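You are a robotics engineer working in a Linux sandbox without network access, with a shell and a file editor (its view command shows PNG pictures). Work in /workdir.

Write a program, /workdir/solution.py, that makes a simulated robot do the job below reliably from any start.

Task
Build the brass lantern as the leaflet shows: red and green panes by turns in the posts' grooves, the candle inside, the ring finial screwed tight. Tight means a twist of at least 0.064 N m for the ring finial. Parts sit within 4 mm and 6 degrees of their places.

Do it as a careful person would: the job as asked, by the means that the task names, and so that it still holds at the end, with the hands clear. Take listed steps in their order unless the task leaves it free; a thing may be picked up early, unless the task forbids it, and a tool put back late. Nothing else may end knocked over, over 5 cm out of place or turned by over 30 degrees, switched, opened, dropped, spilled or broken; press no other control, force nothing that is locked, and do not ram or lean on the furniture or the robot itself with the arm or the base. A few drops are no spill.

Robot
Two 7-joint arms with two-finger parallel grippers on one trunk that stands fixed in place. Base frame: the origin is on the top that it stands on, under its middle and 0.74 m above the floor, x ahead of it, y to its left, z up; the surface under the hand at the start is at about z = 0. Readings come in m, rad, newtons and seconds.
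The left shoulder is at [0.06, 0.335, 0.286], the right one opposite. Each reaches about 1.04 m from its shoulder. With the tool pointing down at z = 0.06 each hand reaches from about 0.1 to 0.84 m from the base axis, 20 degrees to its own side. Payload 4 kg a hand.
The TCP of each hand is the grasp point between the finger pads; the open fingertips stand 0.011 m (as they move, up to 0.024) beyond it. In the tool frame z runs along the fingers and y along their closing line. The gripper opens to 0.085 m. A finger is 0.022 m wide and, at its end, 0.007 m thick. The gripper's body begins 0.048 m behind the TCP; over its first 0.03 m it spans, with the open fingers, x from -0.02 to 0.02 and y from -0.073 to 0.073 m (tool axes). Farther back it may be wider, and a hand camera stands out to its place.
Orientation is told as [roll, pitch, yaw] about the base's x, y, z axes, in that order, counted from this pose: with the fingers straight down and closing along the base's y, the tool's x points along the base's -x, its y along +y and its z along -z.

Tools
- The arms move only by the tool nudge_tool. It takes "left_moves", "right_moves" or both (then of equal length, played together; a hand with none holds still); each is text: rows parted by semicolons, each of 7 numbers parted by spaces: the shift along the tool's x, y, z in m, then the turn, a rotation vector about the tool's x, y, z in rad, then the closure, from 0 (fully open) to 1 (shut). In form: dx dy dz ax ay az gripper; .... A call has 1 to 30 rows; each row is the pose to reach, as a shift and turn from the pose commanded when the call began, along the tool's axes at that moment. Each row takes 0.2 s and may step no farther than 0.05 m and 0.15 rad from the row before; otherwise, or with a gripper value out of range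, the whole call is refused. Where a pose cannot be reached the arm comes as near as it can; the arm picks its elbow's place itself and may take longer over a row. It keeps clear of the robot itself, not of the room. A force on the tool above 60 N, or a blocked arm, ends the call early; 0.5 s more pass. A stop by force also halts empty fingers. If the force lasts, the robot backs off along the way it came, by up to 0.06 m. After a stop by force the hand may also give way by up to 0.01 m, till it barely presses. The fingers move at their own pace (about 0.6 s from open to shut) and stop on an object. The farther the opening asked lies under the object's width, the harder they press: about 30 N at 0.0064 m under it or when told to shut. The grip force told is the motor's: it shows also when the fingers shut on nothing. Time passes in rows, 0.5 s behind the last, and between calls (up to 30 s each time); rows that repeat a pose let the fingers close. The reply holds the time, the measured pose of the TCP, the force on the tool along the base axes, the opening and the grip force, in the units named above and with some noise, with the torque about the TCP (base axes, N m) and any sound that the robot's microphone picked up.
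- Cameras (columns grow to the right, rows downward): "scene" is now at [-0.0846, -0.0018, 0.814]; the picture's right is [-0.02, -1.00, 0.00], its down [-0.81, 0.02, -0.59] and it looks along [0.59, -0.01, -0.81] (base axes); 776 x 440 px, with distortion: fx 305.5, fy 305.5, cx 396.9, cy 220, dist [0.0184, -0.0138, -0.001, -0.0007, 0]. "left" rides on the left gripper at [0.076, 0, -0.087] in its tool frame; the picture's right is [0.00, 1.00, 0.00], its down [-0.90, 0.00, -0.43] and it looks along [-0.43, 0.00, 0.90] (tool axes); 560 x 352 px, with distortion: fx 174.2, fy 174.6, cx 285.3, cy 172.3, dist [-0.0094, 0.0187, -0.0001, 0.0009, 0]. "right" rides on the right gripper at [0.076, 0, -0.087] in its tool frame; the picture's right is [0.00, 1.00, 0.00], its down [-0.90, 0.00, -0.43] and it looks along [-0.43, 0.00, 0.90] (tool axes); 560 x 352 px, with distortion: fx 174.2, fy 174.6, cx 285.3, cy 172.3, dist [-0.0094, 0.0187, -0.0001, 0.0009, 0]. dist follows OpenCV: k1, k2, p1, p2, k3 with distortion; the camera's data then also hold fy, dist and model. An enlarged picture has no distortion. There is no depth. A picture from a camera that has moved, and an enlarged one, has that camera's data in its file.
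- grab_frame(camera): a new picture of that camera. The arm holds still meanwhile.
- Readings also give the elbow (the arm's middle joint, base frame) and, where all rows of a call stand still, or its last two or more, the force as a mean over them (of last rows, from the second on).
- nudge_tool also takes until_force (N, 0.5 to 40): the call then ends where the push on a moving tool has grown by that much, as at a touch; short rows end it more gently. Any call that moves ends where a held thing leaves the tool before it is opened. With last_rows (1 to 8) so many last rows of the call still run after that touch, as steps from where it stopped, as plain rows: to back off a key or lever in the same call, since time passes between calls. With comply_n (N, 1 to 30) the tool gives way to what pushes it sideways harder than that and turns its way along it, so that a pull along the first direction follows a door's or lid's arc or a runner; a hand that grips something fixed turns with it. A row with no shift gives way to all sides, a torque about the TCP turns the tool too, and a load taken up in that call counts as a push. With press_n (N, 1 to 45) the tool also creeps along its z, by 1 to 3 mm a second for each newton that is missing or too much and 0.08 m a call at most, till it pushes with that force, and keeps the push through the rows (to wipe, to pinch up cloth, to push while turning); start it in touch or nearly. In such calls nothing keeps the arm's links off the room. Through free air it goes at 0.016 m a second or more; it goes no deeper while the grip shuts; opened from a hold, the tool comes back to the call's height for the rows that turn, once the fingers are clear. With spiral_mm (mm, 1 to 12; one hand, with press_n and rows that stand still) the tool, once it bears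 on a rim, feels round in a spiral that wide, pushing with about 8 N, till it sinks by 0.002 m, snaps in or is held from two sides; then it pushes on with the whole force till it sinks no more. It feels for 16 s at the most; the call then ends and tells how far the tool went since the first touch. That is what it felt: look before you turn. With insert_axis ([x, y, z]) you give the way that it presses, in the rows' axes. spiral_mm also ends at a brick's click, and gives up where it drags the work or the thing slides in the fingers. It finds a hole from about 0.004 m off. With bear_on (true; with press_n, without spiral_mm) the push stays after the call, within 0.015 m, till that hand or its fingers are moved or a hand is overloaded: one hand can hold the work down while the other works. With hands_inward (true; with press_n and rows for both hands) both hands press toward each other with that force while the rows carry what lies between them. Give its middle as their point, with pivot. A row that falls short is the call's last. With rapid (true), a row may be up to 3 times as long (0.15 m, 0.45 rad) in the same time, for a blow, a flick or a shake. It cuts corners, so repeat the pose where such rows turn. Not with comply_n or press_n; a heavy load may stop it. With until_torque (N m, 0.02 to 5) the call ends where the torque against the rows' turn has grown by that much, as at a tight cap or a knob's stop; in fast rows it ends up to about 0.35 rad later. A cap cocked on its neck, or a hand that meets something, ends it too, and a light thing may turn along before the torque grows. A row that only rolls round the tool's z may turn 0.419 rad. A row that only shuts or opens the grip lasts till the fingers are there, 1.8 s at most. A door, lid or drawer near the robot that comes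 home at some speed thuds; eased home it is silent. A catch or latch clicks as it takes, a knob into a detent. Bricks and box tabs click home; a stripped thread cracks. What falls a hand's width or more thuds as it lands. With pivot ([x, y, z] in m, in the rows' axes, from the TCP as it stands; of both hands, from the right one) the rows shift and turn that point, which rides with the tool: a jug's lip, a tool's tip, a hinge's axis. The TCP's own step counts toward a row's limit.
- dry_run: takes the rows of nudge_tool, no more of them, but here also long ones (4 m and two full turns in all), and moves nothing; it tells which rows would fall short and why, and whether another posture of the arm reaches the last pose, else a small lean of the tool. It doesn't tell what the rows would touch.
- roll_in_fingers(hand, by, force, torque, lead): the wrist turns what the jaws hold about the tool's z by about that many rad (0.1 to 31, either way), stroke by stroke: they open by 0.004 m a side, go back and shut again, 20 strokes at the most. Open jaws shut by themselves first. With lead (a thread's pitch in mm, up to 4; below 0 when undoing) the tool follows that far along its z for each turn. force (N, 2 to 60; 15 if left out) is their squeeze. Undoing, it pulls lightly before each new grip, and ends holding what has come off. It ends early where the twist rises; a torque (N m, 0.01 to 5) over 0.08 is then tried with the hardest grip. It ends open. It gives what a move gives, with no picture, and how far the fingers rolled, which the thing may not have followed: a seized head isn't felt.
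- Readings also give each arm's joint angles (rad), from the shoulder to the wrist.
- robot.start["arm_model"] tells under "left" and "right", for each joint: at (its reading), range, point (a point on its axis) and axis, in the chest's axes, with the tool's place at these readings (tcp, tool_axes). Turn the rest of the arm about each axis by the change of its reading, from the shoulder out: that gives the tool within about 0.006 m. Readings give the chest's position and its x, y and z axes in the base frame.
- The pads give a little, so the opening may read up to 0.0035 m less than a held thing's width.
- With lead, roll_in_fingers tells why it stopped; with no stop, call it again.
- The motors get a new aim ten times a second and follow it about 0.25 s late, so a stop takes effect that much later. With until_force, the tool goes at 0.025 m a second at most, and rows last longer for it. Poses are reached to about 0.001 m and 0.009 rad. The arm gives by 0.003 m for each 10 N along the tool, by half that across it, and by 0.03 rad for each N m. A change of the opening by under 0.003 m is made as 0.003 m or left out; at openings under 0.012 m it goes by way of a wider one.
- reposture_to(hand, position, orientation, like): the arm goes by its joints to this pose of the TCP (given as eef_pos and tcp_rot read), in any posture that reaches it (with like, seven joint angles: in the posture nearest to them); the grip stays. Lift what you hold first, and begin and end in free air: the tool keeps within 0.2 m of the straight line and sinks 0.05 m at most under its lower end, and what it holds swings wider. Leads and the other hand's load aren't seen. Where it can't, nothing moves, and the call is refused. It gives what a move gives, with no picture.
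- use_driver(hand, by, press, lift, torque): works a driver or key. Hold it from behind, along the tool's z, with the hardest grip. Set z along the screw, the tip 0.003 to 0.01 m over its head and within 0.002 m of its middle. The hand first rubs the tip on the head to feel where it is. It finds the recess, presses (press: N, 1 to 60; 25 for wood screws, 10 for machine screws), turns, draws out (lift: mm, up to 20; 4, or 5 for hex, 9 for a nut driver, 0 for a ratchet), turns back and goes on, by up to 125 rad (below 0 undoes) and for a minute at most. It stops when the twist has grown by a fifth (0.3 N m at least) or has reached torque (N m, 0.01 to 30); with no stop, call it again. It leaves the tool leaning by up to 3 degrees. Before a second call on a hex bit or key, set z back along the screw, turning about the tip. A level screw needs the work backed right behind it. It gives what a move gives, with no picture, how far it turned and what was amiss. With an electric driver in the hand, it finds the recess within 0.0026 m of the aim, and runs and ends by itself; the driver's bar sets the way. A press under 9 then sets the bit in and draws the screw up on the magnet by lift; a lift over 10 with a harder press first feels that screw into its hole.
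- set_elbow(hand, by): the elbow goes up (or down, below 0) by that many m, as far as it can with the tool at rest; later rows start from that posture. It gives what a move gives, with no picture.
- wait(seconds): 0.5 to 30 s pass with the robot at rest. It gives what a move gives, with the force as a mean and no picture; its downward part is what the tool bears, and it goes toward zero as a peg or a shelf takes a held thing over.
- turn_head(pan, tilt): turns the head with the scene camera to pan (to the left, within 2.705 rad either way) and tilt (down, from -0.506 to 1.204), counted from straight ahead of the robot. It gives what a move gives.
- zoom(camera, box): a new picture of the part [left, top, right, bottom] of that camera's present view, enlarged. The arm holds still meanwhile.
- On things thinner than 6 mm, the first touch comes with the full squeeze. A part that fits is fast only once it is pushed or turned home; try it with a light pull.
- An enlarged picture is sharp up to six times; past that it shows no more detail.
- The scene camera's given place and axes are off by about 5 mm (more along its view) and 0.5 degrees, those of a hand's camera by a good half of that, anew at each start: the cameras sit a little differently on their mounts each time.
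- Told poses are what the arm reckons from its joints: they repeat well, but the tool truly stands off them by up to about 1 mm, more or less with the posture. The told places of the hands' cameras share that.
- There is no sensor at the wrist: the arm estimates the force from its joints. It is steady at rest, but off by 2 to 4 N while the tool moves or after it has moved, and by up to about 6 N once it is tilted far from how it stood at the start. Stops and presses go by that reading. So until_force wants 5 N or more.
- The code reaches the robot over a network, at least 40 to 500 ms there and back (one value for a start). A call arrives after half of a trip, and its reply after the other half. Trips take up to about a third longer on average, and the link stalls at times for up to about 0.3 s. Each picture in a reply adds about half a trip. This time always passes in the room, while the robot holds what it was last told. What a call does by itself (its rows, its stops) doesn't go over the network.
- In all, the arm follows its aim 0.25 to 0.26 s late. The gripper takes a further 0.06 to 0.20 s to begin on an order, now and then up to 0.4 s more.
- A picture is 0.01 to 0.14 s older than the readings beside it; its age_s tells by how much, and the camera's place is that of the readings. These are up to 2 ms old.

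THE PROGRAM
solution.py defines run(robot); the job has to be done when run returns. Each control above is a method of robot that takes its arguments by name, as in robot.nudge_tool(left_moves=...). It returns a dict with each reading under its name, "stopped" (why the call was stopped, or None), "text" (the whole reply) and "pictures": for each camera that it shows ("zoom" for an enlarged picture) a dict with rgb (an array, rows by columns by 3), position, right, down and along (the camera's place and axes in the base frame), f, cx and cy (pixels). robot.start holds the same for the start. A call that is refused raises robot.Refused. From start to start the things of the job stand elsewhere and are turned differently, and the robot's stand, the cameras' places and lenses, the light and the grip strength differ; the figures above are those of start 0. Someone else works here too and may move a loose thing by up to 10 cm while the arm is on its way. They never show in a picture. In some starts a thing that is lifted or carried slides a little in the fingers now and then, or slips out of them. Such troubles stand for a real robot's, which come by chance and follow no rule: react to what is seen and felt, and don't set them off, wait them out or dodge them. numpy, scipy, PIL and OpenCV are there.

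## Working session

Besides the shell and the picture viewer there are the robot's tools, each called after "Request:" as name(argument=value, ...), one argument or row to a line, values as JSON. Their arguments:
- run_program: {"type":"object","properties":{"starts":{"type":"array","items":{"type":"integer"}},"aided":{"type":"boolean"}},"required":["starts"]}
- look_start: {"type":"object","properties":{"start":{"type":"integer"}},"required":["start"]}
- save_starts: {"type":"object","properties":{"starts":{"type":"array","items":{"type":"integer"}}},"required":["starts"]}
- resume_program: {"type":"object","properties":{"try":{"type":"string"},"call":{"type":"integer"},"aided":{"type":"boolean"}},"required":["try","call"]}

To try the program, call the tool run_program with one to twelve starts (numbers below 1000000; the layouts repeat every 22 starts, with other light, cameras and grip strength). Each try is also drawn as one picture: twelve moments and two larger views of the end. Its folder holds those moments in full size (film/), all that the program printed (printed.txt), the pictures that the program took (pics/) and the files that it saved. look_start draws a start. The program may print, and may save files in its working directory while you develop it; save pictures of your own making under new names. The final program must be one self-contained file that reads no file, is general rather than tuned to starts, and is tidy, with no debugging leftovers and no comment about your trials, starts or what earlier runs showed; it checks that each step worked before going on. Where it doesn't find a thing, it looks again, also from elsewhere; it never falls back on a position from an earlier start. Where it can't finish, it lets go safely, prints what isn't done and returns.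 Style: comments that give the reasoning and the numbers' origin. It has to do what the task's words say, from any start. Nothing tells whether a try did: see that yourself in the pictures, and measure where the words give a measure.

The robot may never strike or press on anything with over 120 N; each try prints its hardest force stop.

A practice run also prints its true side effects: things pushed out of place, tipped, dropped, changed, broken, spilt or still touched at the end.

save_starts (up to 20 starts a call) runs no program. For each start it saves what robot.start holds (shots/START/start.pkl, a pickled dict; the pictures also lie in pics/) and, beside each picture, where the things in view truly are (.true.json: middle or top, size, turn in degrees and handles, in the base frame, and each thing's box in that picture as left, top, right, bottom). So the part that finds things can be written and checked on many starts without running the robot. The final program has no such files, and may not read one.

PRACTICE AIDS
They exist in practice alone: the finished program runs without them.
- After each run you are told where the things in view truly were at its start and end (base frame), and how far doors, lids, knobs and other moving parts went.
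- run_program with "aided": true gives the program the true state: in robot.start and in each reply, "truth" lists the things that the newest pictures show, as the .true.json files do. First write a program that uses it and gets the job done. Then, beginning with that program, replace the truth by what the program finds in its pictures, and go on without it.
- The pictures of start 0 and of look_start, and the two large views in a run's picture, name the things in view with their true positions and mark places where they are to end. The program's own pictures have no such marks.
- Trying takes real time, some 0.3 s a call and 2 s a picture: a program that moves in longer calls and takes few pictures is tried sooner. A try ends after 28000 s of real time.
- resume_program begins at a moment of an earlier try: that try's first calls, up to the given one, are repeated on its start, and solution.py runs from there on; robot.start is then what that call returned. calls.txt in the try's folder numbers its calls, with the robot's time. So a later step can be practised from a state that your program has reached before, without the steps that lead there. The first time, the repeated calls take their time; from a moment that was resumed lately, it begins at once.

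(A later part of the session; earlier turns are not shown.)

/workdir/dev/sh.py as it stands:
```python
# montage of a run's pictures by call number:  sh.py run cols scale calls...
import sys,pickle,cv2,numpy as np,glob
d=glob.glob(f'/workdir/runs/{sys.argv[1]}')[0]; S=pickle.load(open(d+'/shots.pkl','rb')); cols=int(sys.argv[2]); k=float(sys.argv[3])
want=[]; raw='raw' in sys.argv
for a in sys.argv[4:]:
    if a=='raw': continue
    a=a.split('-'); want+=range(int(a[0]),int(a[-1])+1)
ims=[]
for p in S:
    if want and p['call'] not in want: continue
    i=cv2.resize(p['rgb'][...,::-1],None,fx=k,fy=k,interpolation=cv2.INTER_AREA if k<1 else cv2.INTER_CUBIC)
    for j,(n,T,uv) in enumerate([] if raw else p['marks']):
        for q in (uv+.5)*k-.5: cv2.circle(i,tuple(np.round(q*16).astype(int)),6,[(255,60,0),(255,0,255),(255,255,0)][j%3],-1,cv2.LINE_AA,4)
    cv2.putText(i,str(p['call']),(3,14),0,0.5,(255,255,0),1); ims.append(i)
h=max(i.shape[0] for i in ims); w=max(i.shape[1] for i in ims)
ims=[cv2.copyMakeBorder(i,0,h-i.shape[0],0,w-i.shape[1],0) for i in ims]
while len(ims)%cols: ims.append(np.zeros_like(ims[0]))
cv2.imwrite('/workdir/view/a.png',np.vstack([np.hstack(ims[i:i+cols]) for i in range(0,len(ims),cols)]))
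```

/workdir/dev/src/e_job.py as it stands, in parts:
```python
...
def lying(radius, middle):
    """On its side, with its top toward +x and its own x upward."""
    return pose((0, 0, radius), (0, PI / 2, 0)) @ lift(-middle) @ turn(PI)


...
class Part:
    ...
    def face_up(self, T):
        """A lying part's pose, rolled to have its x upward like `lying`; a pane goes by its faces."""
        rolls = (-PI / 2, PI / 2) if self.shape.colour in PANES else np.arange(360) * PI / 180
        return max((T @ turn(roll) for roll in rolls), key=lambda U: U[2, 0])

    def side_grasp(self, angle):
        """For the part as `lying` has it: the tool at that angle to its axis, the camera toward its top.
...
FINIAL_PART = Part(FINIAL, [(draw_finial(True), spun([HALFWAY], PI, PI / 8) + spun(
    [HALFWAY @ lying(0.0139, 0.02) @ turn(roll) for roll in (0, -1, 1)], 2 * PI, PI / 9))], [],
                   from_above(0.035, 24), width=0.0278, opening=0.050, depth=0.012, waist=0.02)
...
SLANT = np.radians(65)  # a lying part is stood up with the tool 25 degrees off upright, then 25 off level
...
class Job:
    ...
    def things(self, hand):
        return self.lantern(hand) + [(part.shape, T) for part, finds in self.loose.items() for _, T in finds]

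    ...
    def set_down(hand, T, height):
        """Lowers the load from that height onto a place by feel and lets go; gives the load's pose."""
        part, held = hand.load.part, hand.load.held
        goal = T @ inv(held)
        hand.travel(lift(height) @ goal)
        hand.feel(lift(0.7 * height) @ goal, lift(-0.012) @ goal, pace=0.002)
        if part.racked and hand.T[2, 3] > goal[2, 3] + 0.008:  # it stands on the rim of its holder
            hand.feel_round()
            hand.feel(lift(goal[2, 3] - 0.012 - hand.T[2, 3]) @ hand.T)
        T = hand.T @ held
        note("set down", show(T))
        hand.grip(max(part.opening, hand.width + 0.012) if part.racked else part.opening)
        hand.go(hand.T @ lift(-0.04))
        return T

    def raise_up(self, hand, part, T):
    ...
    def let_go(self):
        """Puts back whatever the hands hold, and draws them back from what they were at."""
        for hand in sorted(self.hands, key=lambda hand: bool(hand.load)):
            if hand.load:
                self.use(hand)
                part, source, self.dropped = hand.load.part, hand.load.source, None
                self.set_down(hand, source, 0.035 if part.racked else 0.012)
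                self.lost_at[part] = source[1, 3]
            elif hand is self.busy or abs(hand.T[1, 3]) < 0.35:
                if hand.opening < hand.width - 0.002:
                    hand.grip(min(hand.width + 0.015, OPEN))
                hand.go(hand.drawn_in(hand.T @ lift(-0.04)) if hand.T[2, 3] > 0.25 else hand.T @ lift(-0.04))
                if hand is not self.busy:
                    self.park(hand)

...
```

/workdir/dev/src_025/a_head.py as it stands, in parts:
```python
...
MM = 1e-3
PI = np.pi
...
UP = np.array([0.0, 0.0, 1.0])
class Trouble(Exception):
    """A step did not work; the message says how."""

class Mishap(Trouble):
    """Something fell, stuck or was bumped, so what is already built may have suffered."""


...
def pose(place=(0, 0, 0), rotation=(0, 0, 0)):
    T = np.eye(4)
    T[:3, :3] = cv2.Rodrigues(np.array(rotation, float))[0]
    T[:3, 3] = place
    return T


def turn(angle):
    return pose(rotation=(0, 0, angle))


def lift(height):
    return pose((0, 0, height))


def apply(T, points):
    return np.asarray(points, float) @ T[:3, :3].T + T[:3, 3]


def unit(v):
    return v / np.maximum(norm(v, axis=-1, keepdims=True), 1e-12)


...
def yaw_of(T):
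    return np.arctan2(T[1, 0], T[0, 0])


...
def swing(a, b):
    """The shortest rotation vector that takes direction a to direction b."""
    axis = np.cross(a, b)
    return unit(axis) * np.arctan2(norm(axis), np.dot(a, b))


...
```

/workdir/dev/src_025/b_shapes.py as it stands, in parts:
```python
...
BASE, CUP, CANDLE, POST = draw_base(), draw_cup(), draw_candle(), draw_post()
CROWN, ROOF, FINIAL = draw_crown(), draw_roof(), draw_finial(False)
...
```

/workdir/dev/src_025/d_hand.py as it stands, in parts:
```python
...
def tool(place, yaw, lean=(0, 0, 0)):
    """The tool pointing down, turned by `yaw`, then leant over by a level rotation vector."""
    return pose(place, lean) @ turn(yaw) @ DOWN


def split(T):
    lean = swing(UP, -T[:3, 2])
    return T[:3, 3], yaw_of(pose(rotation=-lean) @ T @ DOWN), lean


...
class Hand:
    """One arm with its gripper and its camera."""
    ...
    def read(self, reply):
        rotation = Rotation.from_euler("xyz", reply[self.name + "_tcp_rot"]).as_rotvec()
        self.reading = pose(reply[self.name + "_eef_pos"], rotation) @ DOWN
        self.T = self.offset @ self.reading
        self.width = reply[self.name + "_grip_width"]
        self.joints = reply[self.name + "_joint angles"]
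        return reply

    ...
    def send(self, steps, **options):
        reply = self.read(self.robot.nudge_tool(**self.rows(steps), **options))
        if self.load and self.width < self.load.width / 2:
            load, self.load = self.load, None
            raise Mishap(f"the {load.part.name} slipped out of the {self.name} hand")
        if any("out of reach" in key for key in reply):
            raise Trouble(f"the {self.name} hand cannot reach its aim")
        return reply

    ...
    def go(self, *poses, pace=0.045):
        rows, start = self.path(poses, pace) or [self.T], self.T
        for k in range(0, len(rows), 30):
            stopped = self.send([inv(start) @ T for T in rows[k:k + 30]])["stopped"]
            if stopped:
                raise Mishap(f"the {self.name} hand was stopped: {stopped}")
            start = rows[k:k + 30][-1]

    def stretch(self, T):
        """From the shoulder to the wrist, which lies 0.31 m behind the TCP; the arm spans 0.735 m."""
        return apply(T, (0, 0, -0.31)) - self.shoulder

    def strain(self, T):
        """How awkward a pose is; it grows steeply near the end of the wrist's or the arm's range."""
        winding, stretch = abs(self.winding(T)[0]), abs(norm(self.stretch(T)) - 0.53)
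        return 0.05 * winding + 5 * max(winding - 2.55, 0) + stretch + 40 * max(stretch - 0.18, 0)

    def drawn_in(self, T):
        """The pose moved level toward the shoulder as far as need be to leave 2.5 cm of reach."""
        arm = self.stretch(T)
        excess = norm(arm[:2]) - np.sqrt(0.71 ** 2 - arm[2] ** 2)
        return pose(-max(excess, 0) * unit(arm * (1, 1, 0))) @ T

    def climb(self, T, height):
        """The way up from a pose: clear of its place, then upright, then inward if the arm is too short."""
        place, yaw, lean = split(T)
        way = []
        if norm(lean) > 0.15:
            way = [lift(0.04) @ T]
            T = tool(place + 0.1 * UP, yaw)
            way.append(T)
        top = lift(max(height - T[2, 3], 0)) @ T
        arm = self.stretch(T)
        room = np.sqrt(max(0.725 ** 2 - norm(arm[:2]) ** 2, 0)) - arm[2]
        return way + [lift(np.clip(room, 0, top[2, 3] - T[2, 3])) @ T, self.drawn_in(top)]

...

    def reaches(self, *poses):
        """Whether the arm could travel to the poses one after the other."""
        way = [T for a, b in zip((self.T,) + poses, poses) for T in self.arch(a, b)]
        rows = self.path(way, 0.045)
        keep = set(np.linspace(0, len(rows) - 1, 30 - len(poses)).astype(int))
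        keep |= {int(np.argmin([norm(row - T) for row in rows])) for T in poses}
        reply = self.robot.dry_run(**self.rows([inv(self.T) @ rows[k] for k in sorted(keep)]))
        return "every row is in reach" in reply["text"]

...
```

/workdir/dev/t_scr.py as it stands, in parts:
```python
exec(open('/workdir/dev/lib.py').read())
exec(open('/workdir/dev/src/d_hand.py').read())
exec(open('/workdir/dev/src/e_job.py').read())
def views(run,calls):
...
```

```bash
cd /workdir; grep -n 'plan\|TROUBLE\|gripped\|set down' runs/025_start57/log.txt | cut -c1-150 | head -12; sed -n '/plan/,$p' runs/025_start57/log.txt | cut -c1-330 | head -24; echo; grep -n 'plan\|TROUBLE\|gripped\|set down' runs/025_start47/log.txt | cut -c1-150 | head -12; sed -n '/plan/,$p' runs/025_start47/log.txt | cut -c1-330 | head -24
```

```text
54:[51 114] plan 2.93 False [ 604.1 -348.4   21.9] y-18.4 t90.0
60:[56 122] gripped 0.0275 [ 622.9 -207.5   32.7] y39.9 t179.7
63:[58 128] set down [ 603.7 -348.7   22.4] y-63.5 t90.1
70:[64 137] plan 1.74 True [ 590.  -362.5    8. ] y-67.5 t0.0
76:[69 149] gripped 0.0273 [ 584.1 -365.6   34.2] y-135.2 t154.7
80:[72 163] set down [ 589.7 -362.7    8. ] y-67.7 t0.3
83:[74 165] TROUBLE the right hand cannot reach its aim
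85:[75 166] TROUBLE the right hand cannot reach its aim
87:[76 167] TROUBLE the right hand cannot reach its aim
89:[77 168] TROUBLE the right hand cannot reach its aim
91:[78 169] TROUBLE the right hand cannot reach its aim
93:[79 170] TROUBLE the right hand cannot reach its aim
[51 114] plan 2.93 False [ 604.1 -348.4   21.9] y-18.4 t90.0
[52 114]    T ['every row is in reach']
[53 117]    . nudge r [ 0.6228 -0.2055  0.1931] F [-2.3, 0.4, 1.3] M [0.06, -0.28, -0.15] w 0.0504 q7 0.314  
[54 118]    . nudge r [ 0.6218 -0.2063  0.0616] F [0.6, 0.2, 1.2] M [0.07, 0.11, -0.05] w 0.0504 q7 0.262  
[55 120]    . nudge r [ 0.6212 -0.2064  0.0323] F [-0.3, -0.8, 0.4] M [0.14, 0.06, -0.12] w 0.0504 q7 0.262  
[56 122]    . nudge r [ 0.6221 -0.2061  0.0327] F [-0.8, -1.0, 0.3] M [0.1, -0.06, -0.14] w 0.0275 q7 0.262  
[56 122] gripped 0.0275 [ 622.9 -207.5   32.7] y39.9 t179.7
[57 125]    . nudge r [ 0.5893 -0.3607  0.0441] F [-0.4, 0.5, -0.3] M [-0.05, 0.05, -0.18] w 0.0275 q7 0.572  
[58 128]    . nudge r [ 0.5888 -0.3614  0.0326] F [-1.1, 0.2, 0.3] M [0.12, 0.03, -0.02] w 0.0275 q7 0.576 stopped in row 11 (right hand): the force on the tool changed by as much as was asked; the 
[58 128] set down [ 603.7 -348.7   22.4] y-63.5 t90.1
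[59 129]    . nudge r [ 0.5889 -0.3614  0.0325] F [-0.7, 0.3, 0.0] M [0.11, 0.02, -0.02] w 0.0504 q7 0.576  
[60 131]    . nudge r [ 0.5884 -0.3613  0.0719] F [-0.4, 0.1, -0.5] M [0.08, 0.09, -0.1] w 0.0504 q7 0.595  
[61 134]    . nudge r [ 0.5111 -0.358   0.1899] F [-1.1, 0.0, 0.4] M [0.07, -0.04, -0.02] w 0.0504 q7 -0.04  
[62 134] believe finial 0.75 tint 1.0 [ 602.2 -347.4   21.1] y-45.3 t90.1 [-0.71 -0.7  -0.  ]
[63 137]    . nudge r [ 0.591  -0.357   0.0867] F [0.7, 0.7, 0.3] M [-0.06, 0.16, -0.11] w 0.0504 q7 -0.065  
[64 137] believe finial 0.76 tint 0.99 [ 602.2 -347.3   22.2] y-45.4 t90.4 [-0.71 -0.71 -0.01]
[64 137] plan 1.74 True [ 590.  -362.5    8. ] y-67.5 t0.0
[65 137]    T ['every row is in reach']
[66 144]    . nudge r [ 0.5738 -0.3743  0.1924] F [0.3, 0.6, 1.2] M [-0.1, 0.2, -0.16] w 0.0504 q7 -1.595  
[67 145]    . nudge r [ 0.574  -0.3737  0.0617] F [-0.2, -0.4, 0.7] M [0.12, 0.23, -0.24] w 0.0504 q7 -1.309  
[68 147]    . nudge r [ 0.5832 -0.364   0.0338] F [-0.2, -0.5, 0.6] M [0.15, 0.17, -0.13] w 0.0504 q7 -1.274  
[69 149]    . nudge r [ 0.5833 -0.3642  0.0342] F [-0.1, -0.6, 0.8] M [0.07, 0.12, -0.08] w 0.0273 q7 -1.274  
[69 149] gripped 0.0273 [ 584.1 -365.6   34.2] y-135.2 t154.7
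[70 155]    . nudge r [ 0.5913 -0.3708  0.1999] F [0.0, -0.3, 0.1] M [0.12, 0.01, -0.12] w 0.0273 q7 0.806  

54:[51 113] plan 1.66 True [ 588. -258.    8.] y67.5 t0.0
60:[56 123] gripped 0.0282 [ 624.9 -227.3   35.5] y40.1 t155.0
63:[58 132] TROUBLE the right hand cannot reach its aim
67:[61 144] set down [ 605.2 -243.7   22.6] y-139.8 t89.8
77:[71 162] plan 1.66 True [ 588. -258.    8.] y67.5 t0.0
79:[72 162] plan 1.94 True [ 558. -308.    8.] y67.5 t0.0
85:[77 171] gripped 0.0275 [ 622.  -223.5   34.8] y40.3 t155.0
89:[80 183] set down [ 558.5 -308.6    7.1] y67.6 t0.4
104:[93 207] gripped 0.0301 [ 676.  -402.7   35.8] y15.2 t179.9
123:[107 230] gripped 0.0208 [ 625.4 -301.8   72.8] y29.6 t179.9
140:[119 250] gripped 0.0157 [ 449.7 -262.2  126. ] y89.9 t179.4
157:[131 269] gripped 0.0157 [ 449.8 -208.1  125.9] y90.3 t179.5
[51 113] plan 1.66 True [ 588. -258.    8.] y67.5 t0.0
[52 113]    T ['every row is in reach']
[53 118]    . nudge r [ 0.6352 -0.2173  0.193 ] F [-1.0, -2.9, 0.4] M [0.63, -0.37, -0.11] w 0.0506 q7 0.482  
[54 119]    . nudge r [ 0.6368 -0.2167  0.0623] F [-0.7, -1.7, 0.7] M [0.34, -0.31, -0.17] w 0.0506 q7 0.438  
[55 122]    . nudge r [ 0.626  -0.226   0.0353] F [0.3, -1.4, 0.0] M [0.35, -0.03, -0.06] w 0.0506 q7 0.424  
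[56 123]    . nudge r [ 0.626  -0.2259  0.0355] F [0.4, -1.4, 0.2] M [0.33, -0.02, -0.06] w 0.0282 q7 0.424  
[56 123] gripped 0.0282 [ 624.9 -227.3   35.5] y40.1 t155.0
[57 130]    . nudge r [ 0.594  -0.2452  0.139 ] F [-0.1, -0.3, -0.2] M [0.02, -0.06, -0.06] w 0.0275 q7 -1.888  
[58 132]    . nudge r [ 0.593  -0.2451  0.0887] F [-2.2, -4.3, 0.4] M [0.81, -0.65, -0.32] w 0.0275 q7 -2.152  {'right hand out of reach, approached as far as the arm can': 'row 8 (row 8: joint 6 at its end (1 is at the shoulder); short by 0.003 m and 0.052 rad)'}
[58 132] TROUBLE the right hand cannot reach its aim
[59 138]    . nudge r [ 0.6259 -0.2259  0.199 ] F [1.2, 0.5, -0.8] M [-0.02, 0.21, -0.18] w 0.0275 q7 0.532  
[60 141]    . nudge r [ 0.6264 -0.2255  0.0467] F [-0.5, -1.4, -0.9] M [0.32, -0.1, -0.01] w 0.0275 q7 0.438  
[61 144]    . nudge r [ 0.626  -0.2255  0.0354] F [-1.3, -1.4, 1.4] M [0.5, -0.39, 0.07] w 0.0275 q7 0.435 stopped in row 11 (right hand): the force on the tool changed by as much as was asked; the 
[61 144] set down [ 605.2 -243.7   22.6] y-139.8 t89.8
[62 145]    . nudge r [ 0.626  -0.2255  0.0353] F [-0.8, -1.3, 0.7] M [0.51, -0.41, 0.07] w 0.0506 q7 0.435  
[63 146]    . nudge r [ 0.6389 -0.2145  0.0717] F [-0.9, -0.6, -0.3] M [0.38, -0.21, -0.06] w 0.0506 q7 0.445  
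[64 149]    . nudge r [ 0.522  -0.1815  0.3301] F [0.8, -0.5, 0.1] M [0.3, -0.14, -0.02] w 0.0506 q7 -0.264  
[66 152]    . nudge r [ 0.5704 -0.3019  0.3304] F [-0.5, 0.1, 0.9] M [-0.02, 0.07, -0.03] w 0.0506 q7 0.003  
[67 152] survey finial [(0.67, '[ 616.  -231.5    4. ] y135.0 t0.0')]
[68 158]    . nudge r [ 0.5479 -0.2706  0.1906] F [0.2, -0.6, 0.2] M [0.16, 0.04, 0.13] w 0.0506 q7 0.41  
[69 158] believe finial 0.68 tint 1.0 [ 602.8 -240.2   22. ] y-148.9 t89.8 [0.76 0.65 0.  ]
[70 162]    . nudge r [ 0.6159 -0.2282  0.0867] F [-0.1, 0.0, -0.7] M [0.07, 0.11, 0.15] w 0.0506 q7 0.363  
[71 162] believe finial 0.73 tint 1.0 [ 602.8 -240.2   22.6] y154.0 t90.0 [0.76 0.65 0.  ]
[71 162] plan 1.66 True [ 588. -258.    8.] y67.5 t0.0
```

```bash
cd /workdir; python3 - <<'E'
import pickle
s=pickle.load(open('shots/0/start.pkl','rb'))
m=s['arm_model']['right']
print(type(m), m.keys() if isinstance(m,dict) else '')
print(str(m)[:1500])
E
sed -n '/^\[69 149\] gripped/,$p' runs/025_start57/log.txt | cut -c1-420 | head -9; ls runs/025_start57; sed -n '66,76p' runs/025_start57/calls.txt | cut -c1-200
```

```text
<class 'dict'> dict_keys(['at', 'range', 'point', 'axis', 'slides', 'tcp', 'tool_axes'])
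{'at': [-0.74368, 0.67056, -1.48877, 1.60134, 0.67282, 1.4954, 2.36195], 'range': [[-3.05433, 3.05433], [-2.19911, 2.19911], [-3.05433, 3.05433], [0.03491, 2.53073], [-3.05433, 3.05433], [-2.04204, 2.04204], [-3.05433, 3.05433]], 'point': [[0.06, -0.33, -0.1283], [0.0564, -0.334, 0.0], [0.1483, -0.4272, 0.1649], [0.2412, -0.5119, 0.3336], [0.3854, -0.3617, 0.322], [0.4602, -0.2872, 0.314], [0.4605, -0.2873, 0.1466]], 'axis': [[0.0, 0.0, 1.0], [0.677, 0.7359, 0.0], [-0.4574, 0.4207, -0.7835], [-0.5191, 0.589, 0.6194], [-0.7077, -0.7025, 0.0749], [-0.7046, 0.7096, -0.0027], [-0.0022, 0.0015, 1.0]], 'slides': [False, False, False, False, False, False, False], 'tcp': [0.4608, -0.2876, 0.0045], 'tool_axes': [[-1.0, -0.0022, -0.0022], [-0.0022, 1.0, -0.0015], [0.0022, -0.0015, -1.0]]}
[69 149] gripped 0.0273 [ 584.1 -365.6   34.2] y-135.2 t154.7
[70 155]    . nudge r [ 0.5913 -0.3708  0.1999] F [0.0, -0.3, 0.1] M [0.12, 0.01, -0.12] w 0.0273 q7 0.806  
[71 160]    . nudge r [ 0.5937 -0.3726  0.0462] F [0.1, -0.7, -1.2] M [0.06, 0.11, -0.25] w 0.0273 q7 2.204  
[72 163]    . nudge r [ 0.5939 -0.3731  0.0339] F [0.1, 0.4, 0.5] M [-0.02, 0.11, -0.12] w 0.0273 q7 2.206 stopped in row 11 (right hand): the force on the tool changed by as much as was asked; the 
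[72 163] set down [ 589.7 -362.7    8. ] y-67.7 t0.3
[73 164]    . nudge r [ 0.5938 -0.3731  0.0338] F [0.2, 0.3, -0.1] M [0.0, 0.13, -0.11] w 0.0504 q7 2.206  
[74 165]    . nudge r [ 0.5991 -0.3885  0.0424] F [0.2, 0.8, -1.6] M [0.11, 0.12, -0.11] w 0.0504 q7 2.171  {'right hand out of reach, approached as far as the arm can': 'row 1 (row 1: joint 6 at its end (1 is at the shoulder); short by 0.022 m and 0.0 rad)'}
[74 165] TROUBLE the right hand cannot reach its aim
[75 166]    . nudge r [ 0.5994 -0.391   0.044 ] F [0.5, 0.9, -1.8] M [0.12, 0.15, -0.07] w 0.0504 q7 2.168  {'right hand out of reach, approached as far as the arm can': 'row 1 (row 1: joint 6 at its end (1 is at the shoulder); short by 0.037 m and 0.0 rad)'}
calls.txt
film
film.png
log.txt
pics
printed.txt
shots.pkl
solution.py
66 143.8 s nudge_tool
67 145.2 s nudge_tool
68 147.2 s nudge_tool
69 148.6 s nudge_tool
70 155.2 s nudge_tool
71 160.1 s nudge_tool
72 162.9 s nudge_tool
73 164.0 s nudge_tool
74 165.3 s nudge_tool
75 166.2 s nudge_tool
76 167.2 s nudge_tool
```

```bash
cd /workdir; python3 - <<'E'
import json,glob
f=sorted(glob.glob('shots/13/pics/*scene*.true.json'))[0]
t=json.load(open(f))
print(type(t)); 
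for x in (t if isinstance(t,list) else t.get('things',t))[:40]: print(str(x)[:230])
E
ls dev/*.py | head -60
```

```text
<class 'dict'>
{'name': 'lantern base', 'centre': [0.566, 0.012, 0.013], 'size': [0.164, 0.142, 0.026], 'yaw': 147.0, 'tilt': 0, 'foot_top_z': [0.0, 0.026], 'box': [355, 186, 407, 224]}
{'name': 'grooved post', 'centre': [0.449, -0.274, 0.067], 'size': [0.016, 0.024, 0.117], 'yaw': 0.0, 'tilt': 0, 'foot_top_z': [0.009, 0.126], 'box': [475, 203, 492, 230]}
{'name': 'grooved post', 'centre': [0.449, -0.221, 0.067], 'size': [0.016, 0.024, 0.117], 'yaw': 0.0, 'tilt': 0, 'foot_top_z': [0.009, 0.126], 'box': [458, 204, 472, 231]}
{'name': 'grooved post', 'centre': [0.449, -0.168, 0.067], 'size': [0.016, 0.024, 0.117], 'yaw': 0.0, 'tilt': 0, 'foot_top_z': [0.009, 0.126], 'box': [440, 205, 453, 232]}
{'name': 'grooved post', 'centre': [0.505, -0.274, 0.067], 'size': [0.016, 0.024, 0.117], 'yaw': 0.0, 'tilt': 0, 'foot_top_z': [0.009, 0.126], 'box': [472, 187, 487, 215]}
{'name': 'grooved post', 'centre': [0.505, -0.221, 0.067], 'size': [0.016, 0.024, 0.117], 'yaw': 0.0, 'tilt': 0, 'foot_top_z': [0.009, 0.126], 'box': [455, 188, 469, 216]}
{'name': 'grooved post', 'centre': [0.505, -0.168, 0.067], 'size': [0.016, 0.024, 0.117], 'yaw': 0.0, 'tilt': 0, 'foot_top_z': [0.009, 0.126], 'box': [437, 190, 450, 217]}
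{'name': 'red pane', 'centre': [0.62, 0.226, 0.058], 'size': [0.05, 0.003, 0.1], 'yaw': 87.0, 'tilt': 0, 'foot_top_z': [0.008, 0.108], 'box': [299, 172, 322, 192]}
{'name': 'green pane', 'centre': [0.55, 0.229, 0.058], 'size': [0.05, 0.003, 0.1], 'yaw': 87.0, 'tilt': 0, 'foot_top_z': [0.008, 0.108], 'box': [295, 190, 318, 210]}
{'name': 'red pane', 'centre': [0.585, 0.227, 0.058], 'size': [0.05, 0.003, 0.1], 'yaw': 87.0, 'tilt': 0, 'foot_top_z': [0.008, 0.108], 'box': [299, 181, 320, 201]}
{'name': 'green pane', 'centre': [0.48, 0.233, 0.058], 'size': [0.05, 0.003, 0.1], 'yaw': 87.0, 'tilt': 0, 'foot_top_z': [0.008, 0.108], 'box': [291, 209, 315, 229]}
{'name': 'red pane', 'centre': [0.445, 0.235, 0.058], 'size': [0.05, 0.003, 0.1], 'yaw': 87.0, 'tilt': 0, 'foot_top_z': [0.008, 0.108], 'box': [288, 220, 313, 239]}
{'name': 'green pane', 'centre': [0.515, 0.231, 0.058], 'size': [0.05, 0.003, 0.1], 'yaw': 87.0, 'tilt': 0, 'foot_top_z': [0.008, 0.108], 'box': [292, 200, 317, 219]}
{'name': 'candle cup', 'centre': [0.549, -0.389, 0.022], 'size': [0.03, 0.03, 0.028], 'yaw': -139.0, 'tilt': 0, 'foot_top_z': [0.008, 0.036], 'box': [504, 193, 516, 207]}
{'name': 'lantern candle', 'centre': [0.564, -0.289, 0.039], 'size': [0.021, 0.021, 0.062], 'yaw': -31.0, 'tilt': 0, 'foot_top_z': [0.008, 0.07], 'box': [473, 185, 484, 202]}
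{'name': 'lantern crown', 'centre': [0.495, 0.359, 0.022], 'size': [0.151, 0.131, 0.027], 'yaw': -21.0, 'tilt': 0, 'foot_top_z': [0.008, 0.035], 'box': [237, 207, 290, 249]}
dev/cal0.py
dev/core.py
dev/e_job_old.py
dev/hand.py
dev/lib.py
dev/lib0.py
dev/m_base.py
dev/m_base2.py
dev/m_parts.py
dev/mk.py
dev/mont.py
dev/ms.py
dev/sh.py
dev/t_cal.py
dev/t_coarse.py
dev/t_pane.py
dev/t_pane2.py
dev/t_pane3.py
dev/t_pane4.py
dev/t_pane5.py
dev/t_pane6.py
dev/t_scr.py
dev/vis0.py
```

```bash
cd /workdir; python3 - <<'E'
import json,glob
for n in list(range(20)):
    d={}
    for f in sorted(glob.glob(f'shots/{n}/pics/*.true.json')):
        t=json.load(open(f)); k=[k for k in t if isinstance(t[k],list)][0]
        for x in t[k]:
            if any(w in x['name'] for w in ('finial','roof','candle')): d[x['name']]=x
    print(n,' | '.join(f"{k.split()[-1]} {v['centre']} y{v['yaw']:.0f} t{v['tilt']}" for k,v in sorted(d.items())))
E
```

```text
0 cup [0.553, -0.425, 0.014] y164 t0 | candle [0.629, -0.242, 0.039] y143 t0
1 cup [0.678, -0.426, 0.014] y152 t0 | candle [0.611, -0.289, 0.039] y56 t0
2 cup [0.569, -0.401, 0.022] y-163 t0 | candle [0.616, -0.252, 0.039] y-1 t0
3 cup [0.677, -0.402, 0.014] y-135 t0 | candle [0.626, -0.302, 0.039] y-27 t0
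4 cup [0.679, -0.307, 0.014] y76 t0 | candle [0.604, -0.221, 0.039] y37 t0
5 cup [0.651, -0.378, 0.019] y-81 t23 | candle [0.68, -0.299, 0.01] y90 t90
6 cup [0.633, -0.28, 0.022] y-152 t0 | candle [0.572, -0.202, 0.039] y-143 t0
7 cup [0.506, -0.424, 0.014] y150 t0 | candle [0.652, -0.289, 0.031] y1 t0
8 cup [0.687, -0.357, 0.014] y28 t0 | candle [0.595, -0.23, 0.039] y90 t0
9 cup [0.533, -0.423, 0.014] y-172 t0 | candle [0.52, -0.237, 0.039] y-168 t0
10 cup [0.67, -0.269, 0.014] y26 t0 | candle [0.564, -0.209, 0.039] y19 t0
11 cup [0.427, -0.426, 0.014] y-40 t0 | candle [0.518, -0.265, 0.039] y148 t0
12 cup [0.574, -0.425, 0.014] y-177 t0 | candle [0.545, -0.28, 0.039] y90 t0
13 cup [0.549, -0.389, 0.022] y-139 t0 | candle [0.564, -0.289, 0.039] y-31 t0
14 cup [0.661, -0.388, 0.014] y-14 t0 | candle [0.618, -0.281, 0.039] y161 t0
15 cup [0.673, -0.369, 0.014] y-17 t0 | candle [0.653, -0.238, 0.031] y-151 t0
16 cup [0.57, -0.478, 0.014] y168 t0 | candle [0.632, -0.34, 0.039] y-30 t0
17 cup [0.438, -0.505, 0.018] y-49 t18 | candle [0.621, -0.39, 0.039] y111 t0
18 cup [0.68, -0.378, 0.014] y-150 t0 | candle [0.678, -0.29, 0.011] y90 t90
19 cup [0.639, -0.359, 0.014] y131 t0 | candle [0.566, -0.237, 0.039] y92 t0
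```

```bash
cd /workdir; python3 dev/sh.py '025_start57' 2 0.8 raw 45-64 2>&1 | tail -3; grep 'survey' runs/025_start57/log.txt | cut -c1-260
```

```text
[10 23] survey base [(0.76, '[565.   9.   0.] y28.0 t0.0')]
[26 56] survey crown [(0.84, '[493. 362.   4.] y40.0 t0.0')]
[26 56] survey red pane [(0.72, '[442. 236.   8.] y82.5 t0.0'), (0.65, '[583. 227.   8.] y90.0 t0.0'), (0.49, '[373. 500.   8.] y97.5 t0.0'), (0.44, '[403. 500.   8.] y112.5 t0.0')]
[26 56] survey green pane [(0.77, '[478. 233.   8.] y90.0 t0.0'), (0.7, '[547. 230.   8.] y90.0 t0.0'), (0.63, '[514. 233.   8.] y90.0 t0.0')]
[31 65] survey base [(0.79, '[565.   9.   0.] y28.0 t0.0')]
[47 96] survey post [(0.77, '[ 508. -171.    9.] y0.0 t0.0'), (0.72, '[ 451. -168.    9.] y0.0 t0.0'), (0.72, '[ 451. -222.    9.] y0.0 t0.0'), (0.66, '[ 454. -276.    9.] y0.0 t0.0'), (0.64, '[ 508. -222.    9.] y0.0 t0.0'), (0.61, '[ 508. -276.    9.] y0.0 t
[47 96] survey roof [(0.64, '[ 391. -354.    4.] y36.0 t0.0')]
[47 96] survey candle [(0.67, '[ 565. -288.    4.] y0.0 t0.0')]
[47 96] survey cup [(0.8, '[ 547. -393.    4.] y0.0 t0.0'), (0.59, '[ 622. -201.    6.] y45.0 t20.1')]
[47 96] survey finial [(0.66, '[ 637.3 -194.1   17.9] y-23.4 t90.0')]
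```

View /workdir/view/a.png

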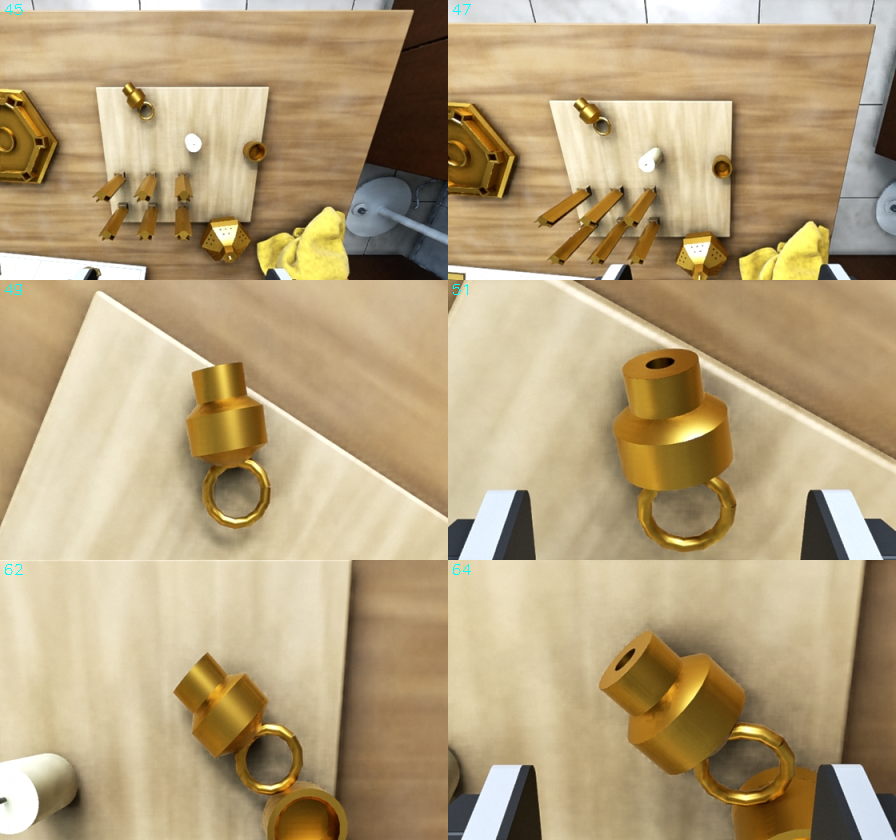

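```bash
cd /workdir; cp -r dev/src dev/src_025b 2>/dev/null; python3 - <<'E'
p='/workdir/dev/src/d_hand.py'; s=open(p).read()
old=s[s.index('    def strain(self, T):'):s.index('    def drawn_in(self, T):')]
new='''    def bend(self, T):
        """The angle between the tool and the forearm, with the elbow up; the wrist bends to 2.04 rad.

        The upper arm is 0.421 m long, the forearm 0.314 m.
        """
        arm = self.stretch(T)
        droop = np.arccos(np.clip((arm @ arm + 0.314 ** 2 - 0.421 ** 2) / (2 * 0.314 * norm(arm)), -1, 1))
        forearm = apply(pose(rotation=droop * unit(np.cross(UP, arm))), arm)
        return norm(swing(forearm, T[:3, 2]))

    def strain(self, T):
        """How awkward a pose is; it grows steeply near the end of the wrist's or the arm's range."""
        winding, length = abs(self.winding(T)[0]), norm(self.stretch(T))
        beyond = 5 * (winding - 2.55), 10 * (self.bend(T) - 1.8), 40 * (length - 0.71), 40 * (0.32 - length)
        return 0.05 * winding + abs(length - 0.53) + np.maximum(beyond, 0).sum()

'''
s=s.replace(old,new)
s=s.replace('''            way = [lift(0.04) @ T]
            T = tool(place + 0.1 * UP, yaw)''','''            way = [tool(place + 0.04 * UP, yaw, 0.8 * lean)]  # rising alone would bend the wrist further
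            T = tool(place + 0.1 * UP, yaw)''')
s=s.replace('''            raise Trouble(f"the {self.name} hand cannot reach its aim")''','''            raise OutOfReach(f"the {self.name} hand cannot reach its aim")''')
s=s.replace('''    def reaches(self, *poses):''','''    def withdraw(self):
        """Draws the open fingers back from what they were at, by 4 cm or as far as the arm can."""
        with suppress(OutOfReach):
            self.go(self.T @ lift(-0.04))

    def reaches(self, *poses):''')
open(p,'w').write(s)
p='/workdir/dev/src/a_head.py'; s=open(p).read()
s=s.replace('''class Mishap(Trouble):''','''class OutOfReach(Trouble):
    """The arm stopped short of its aim."""


class Mishap(Trouble):''')
open(p,'w').write(s)
p='/workdir/dev/src/e_job.py'; s=open(p).read()
s=s.replace('''        hand.go(hand.T @ lift(-0.04))
        return T
''','''        hand.withdraw()
        return T
''')
s=s.replace('''                hand.go(hand.drawn_in(hand.T @ lift(-0.04)) if hand.T[2, 3] > 0.25 else hand.T @ lift(-0.04))
''','''                hand.withdraw()
''')
open(p,'w').write(s)
E
cat > dev/t_plan.py <<'E'
exec(open('/workdir/dev/t_scr.py').read().split("if __name__")[0])
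import json,time
def truth(n):
    d={}
    for f in sorted(glob.glob(f'/workdir/shots/{n}/pics/*.true.json')):
        t=json.load(open(f)); k=[k for k in t if isinstance(t[k],list)][0]
        for x in t[k]: d[x['name'],tuple(np.round(x['centre'],2))]=x
    return list(d.values())
h=Hand.__new__(Hand); h.side=-1; h.shoulder=np.array([.06,-.335,.286])
rng=np.random.default_rng(1)
def plan(part,T,obstacles,middle,spots):
    spots=[middle*(1,1,0)+(x,y,.008) for x,y in spots]
    spots=[s for s in spots if norm((obstacles-s)[:,:2],axis=1).min()>0.035]
    cost=lambda U,g: Job.cost(h,U@g,part.opening,obstacles)
    slanted,square=part.side_grasp(SLANT),part.side_grasp(PI/2)
    stands=[pose(s)@turn(a) for s in spots for a in np.arange(16)*PI/8]
    c=[cost(U,slanted) for U in stands]; k=np.argmin(c); U=stands[k]
    l=min(cost(S@lying(part.width/2,part.waist),slanted) for S in stands)
    return len(spots),c[k],U,l,h.bend(U@slanted),norm(h.stretch(U@slanted))
for n in range(20):
    t=truth(n); things=[]; posts=[]
    for x in t:
        c=np.array(x['centre']); foot=np.r_[c[:2],x['foot_top_z'][0]]
        if x['name']=='grooved post': things.append((POST,pose(foot)@turn(np.radians(x['yaw'])))); posts.append(foot)
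        if x['name']=='candle cup': things.append((CUP,pose(foot)))
        if x['name']=='lantern candle' and x['tilt']<45: things.append((CANDLE,pose(foot)))
        if x['name']=='lantern base': things.append((BASE,pose(foot)@turn(np.radians(x['yaw']))))
    ob=np.vstack([apply(T,np.vstack([s.points[::3],s.corners])) for s,T in things]); m=np.mean(posts,0)
    out=[]
    for spots in (list(product((0.02,0.08,0.11),(-0.14,-0.1,-0.05,0))), list(product((0.02,0.05,0.08,0.11,0.135),(-0.15,-0.12,-0.09,-0.06,-0.03,0,0.03)))):
        t0=time.process_time(); r=plan(FINIAL_PART,None,ob,m,spots)
        out.append('%2d stand %.2f at %s h%4.0f lay %.2f bend %.2f L %.2f %.1fs'%(r[0],r[1],((r[2][:3,3]-m)[:2]*1000).round(),np.degrees(yaw_of(r[2])),r[3],r[4],r[5],time.process_time()-t0))
    print(n,len(posts),'%.2f %.2f'%tuple(m[:2]),' | '.join(out))
E
python3 dev/t_plan.py
```

```text
0 6 0.48 -0.21  9 stand 0.22 at [  20. -140.] h-135 lay 0.07 bend 1.15 L 0.34 0.5s | 21 stand 0.15 at [135. -90.] h -90 lay 0.07 bend 1.50 L 0.62 1.2s
1 6 0.48 -0.26  8 stand 0.05 at [ 110. -100.] h-113 lay 0.07 bend 1.25 L 0.52 0.5s | 19 stand 0.05 at [  80. -150.] h-113 lay 0.06 bend 1.31 L 0.53 1.1s
2 6 0.48 -0.22  5 stand 0.12 at [  20. -140.] h-113 lay 0.07 bend 1.21 L 0.45 0.2s | 17 stand 0.12 at [  20. -150.] h-113 lay 0.07 bend 1.22 L 0.46 0.6s
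3 6 0.48 -0.21  9 stand 0.06 at [ 110. -140.] h-113 lay 0.07 bend 1.24 L 0.52 0.3s | 21 stand 0.06 at [ 110. -150.] h-113 lay 0.07 bend 1.25 L 0.52 0.7s
4 6 0.48 -0.16  8 stand 0.07 at [  20. -140.] h -90 lay 0.07 bend 1.36 L 0.52 0.3s | 19 stand 0.06 at [ 135. -150.] h-113 lay 0.07 bend 1.21 L 0.52 0.6s
5 6 0.48 -0.26 10 stand 0.05 at [ 110. -100.] h-113 lay 0.07 bend 1.25 L 0.52 0.3s | 22 stand 0.05 at [  80. -150.] h-113 lay 0.06 bend 1.31 L 0.53 0.7s
6 6 0.48 -0.16  7 stand 0.07 at [  20. -140.] h -90 lay 0.07 bend 1.36 L 0.52 0.2s | 15 stand 0.07 at [  20. -150.] h -90 lay 0.07 bend 1.37 L 0.53 0.5s
7 6 0.48 -0.21 10 stand 0.14 at [ 110. -100.] h -90 lay 0.07 bend 1.48 L 0.60 0.3s | 23 stand 0.05 at [ 135. -120.] h-113 lay 0.07 bend 1.23 L 0.53 0.8s
8 6 0.48 -0.16  7 stand 0.07 at [  20. -140.] h -90 lay 0.07 bend 1.36 L 0.52 0.2s | 18 stand 0.06 at [ 135. -150.] h-113 lay 0.07 bend 1.21 L 0.52 0.6s
9 6 0.43 -0.21  6 stand 0.11 at [  20. -100.] h -90 lay 0.04 bend 1.31 L 0.49 0.2s | 18 stand 0.16 at [  20. -150.] h-113 lay 0.04 bend 1.17 L 0.42 0.7s
10 6 0.48 -0.11  6 stand 0.09 at [  20. -140.] h -90 lay 0.17 bend 1.29 L 0.50 0.2s | 19 stand 0.06 at [  50. -150.] h -90 lay 0.09 bend 1.34 L 0.53 0.6s
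11 6 0.43 -0.21  7 stand 0.09 at [ 110. -100.] h -90 lay 0.08 bend 1.42 L 0.56 0.2s | 19 stand 0.07 at [ 135. -150.] h-113 lay 0.04 bend 1.24 L 0.50 0.6s
12 6 0.43 -0.21  6 stand 0.09 at [  20. -140.] h -90 lay 0.08 bend 1.37 L 0.51 0.3s | 18 stand 0.08 at [  20. -150.] h -90 lay 0.05 bend 1.39 L 0.52 0.6s
13 6 0.48 -0.22  4 stand 0.15 at [  20. -140.] h-113 lay 0.12 bend 1.21 L 0.46 0.1s | 15 stand 0.22 at [  20. -120.] h-135 lay 0.08 bend 1.15 L 0.34 0.5s
14 6 0.48 -0.21  8 stand 0.06 at [ 110. -140.] h-113 lay 0.07 bend 1.24 L 0.52 0.3s | 20 stand 0.06 at [ 110. -150.] h-113 lay 0.07 bend 1.25 L 0.52 0.7s
15 6 0.48 -0.16 10 stand 0.07 at [  20. -140.] h -90 lay 0.07 bend 1.36 L 0.52 0.3s | 23 stand 0.07 at [ 80. -60.] h -90 lay 0.07 bend 1.32 L 0.54 0.8s
16 6 0.48 -0.26 10 stand 0.09 at [  20. -100.] h -90 lay 0.07 bend 1.45 L 0.55 0.3s | 21 stand 0.16 at [  50. -150.] h-135 lay 0.06 bend 1.14 L 0.40 0.7s
17 6 0.48 -0.31  9 stand 0.05 at [  80. -100.] h-113 lay 0.06 bend 1.30 L 0.53 0.4s | 20 stand 0.06 at [ 80. -90.] h-113 lay 0.07 bend 1.29 L 0.52 0.7s
18 6 0.48 -0.21 10 stand 0.06 at [ 110. -140.] h-113 lay 0.07 bend 1.24 L 0.52 0.3s | 25 stand 0.05 at [ 135. -120.] h-113 lay 0.07 bend 1.23 L 0.53 0.8s
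19 6 0.43 -0.16  8 stand 0.06 at [  80. -140.] h -90 lay 0.05 bend 1.37 L 0.53 0.3s | 20 stand 0.07 at [  80. -150.] h -90 lay 0.04 bend 1.38 L 0.53 0.8s
```

```bash
cd /workdir; cat > dev/t_plan2.py <<'E'
exec(open('/workdir/dev/t_plan.py').read().split("for n in range(20)")[0])
import re
seen={}
for f in sorted(glob.glob('/workdir/runs/*/log.txt')):
    L=open(f).read(); st=int(f.split('start')[1].split('/')[0])%22
    g=lambda name:[[float(v) for v in m.split()] for m in re.findall(r"'\[([^\]]*)\]",(re.findall(r'survey %s (.*)'%name,L) or [''])[0])]
    fin=re.findall(r'believe finial \S+ tint \S+ \[([^\]]*)\] \S+ t(\S+) \[([^\]]*)\]',L)
    if len(g('post'))>=6 and g('roof') and g('cup') and g('candle') and len(fin)>1 and float(fin[1][1])>60: seen[st]=(g('post')[:6],g('roof')[0],g('cup')[0],g('candle')[0],[float(v) for v in fin[1][0].split()],[float(v) for v in fin[1][2].split()])
for st,(posts,roof,cup,candle,fp,fa) in sorted(seen.items()):
    P=lambda p:pose(np.array(p)*MM)
    things=[(POST,P(p)) for p in posts]+[(ROOF,P(roof)),(CUP,P(cup)),(CANDLE,P(candle))]
    ob=np.vstack([apply(T,np.vstack([s.points[::3],s.corners])) for s,T in things]); m=np.mean(posts,0)*MM
    T=FINIAL_PART.face_up(pose(np.array(fp)*MM,swing(UP,unit(np.array(fa)))))
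    out=[]
    for spots in (list(product((0.02,0.08,0.11),(-0.14,-0.1,-0.05,0))), list(product((0.02,0.05,0.08,0.11,0.135),(-0.15,-0.12,-0.09,-0.06,-0.03,0,0.03)))):
        r=plan(FINIAL_PART,None,ob,m,spots)
        out.append('%2d stand %.2f at %s h%4.0f lay %.2f b %.2f L %.2f'%(r[0],r[1],((r[2][:3,3]-m)[:2]*1000).round(),np.degrees(yaw_of(r[2])),r[3],r[4],r[5]))
    print(st,'roof',roof[:2],'pick %.2f'%Job.cost(h,T@FINIAL_PART.side_grasp(SLANT),.05,ob),' | '.join(out))
E
python3 dev/t_plan2.py
```

```text
1 roof [436.0, -411.0] pick 0.92  6 stand 0.17 at [  80. -140.] h -90 lay 0.09 b 1.60 L 0.62 | 17 stand 0.07 at [ 135. -120.] h-113 lay 0.09 b 1.29 L 0.55
3 roof [550.0, -402.0] pick 0.18  6 stand 1.61 at [110.   0.] h  90 lay 0.13 b 1.80 L 0.69 | 15 stand 0.26 at [135. -30.] h  90 lay 0.13 b 1.77 L 0.69
4 roof [460.0, -306.0] pick 0.16  6 stand 0.14 at [ 110. -140.] h -90 lay 0.11 b 1.47 L 0.60 | 15 stand 0.11 at [  80. -150.] h -90 lay 0.11 b 1.45 L 0.58
6 roof [445.0, -300.0] pick 3.26  2 stand 0.11 at [  80. -140.] h -90 lay 0.11 b 1.44 L 0.58 | 12 stand 0.07 at [ 110. -150.] h-113 lay 0.10 b 1.21 L 0.50
13 roof [391.0, -354.0] pick 5.51  4 stand 1.70 at [ 110. -140.] h -90 lay 0.07 b 1.58 L 0.63 | 16 stand 0.20 at [ 135. -150.] h -90 lay 0.08 b 1.64 L 0.66
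17 roof [679.0, -519.0] pick 0.18  8 stand 0.06 at [  80. -100.] h-113 lay 0.07 b 1.31 L 0.53 | 21 stand 0.06 at [ 80. -90.] h-113 lay 0.07 b 1.29 L 0.53
```

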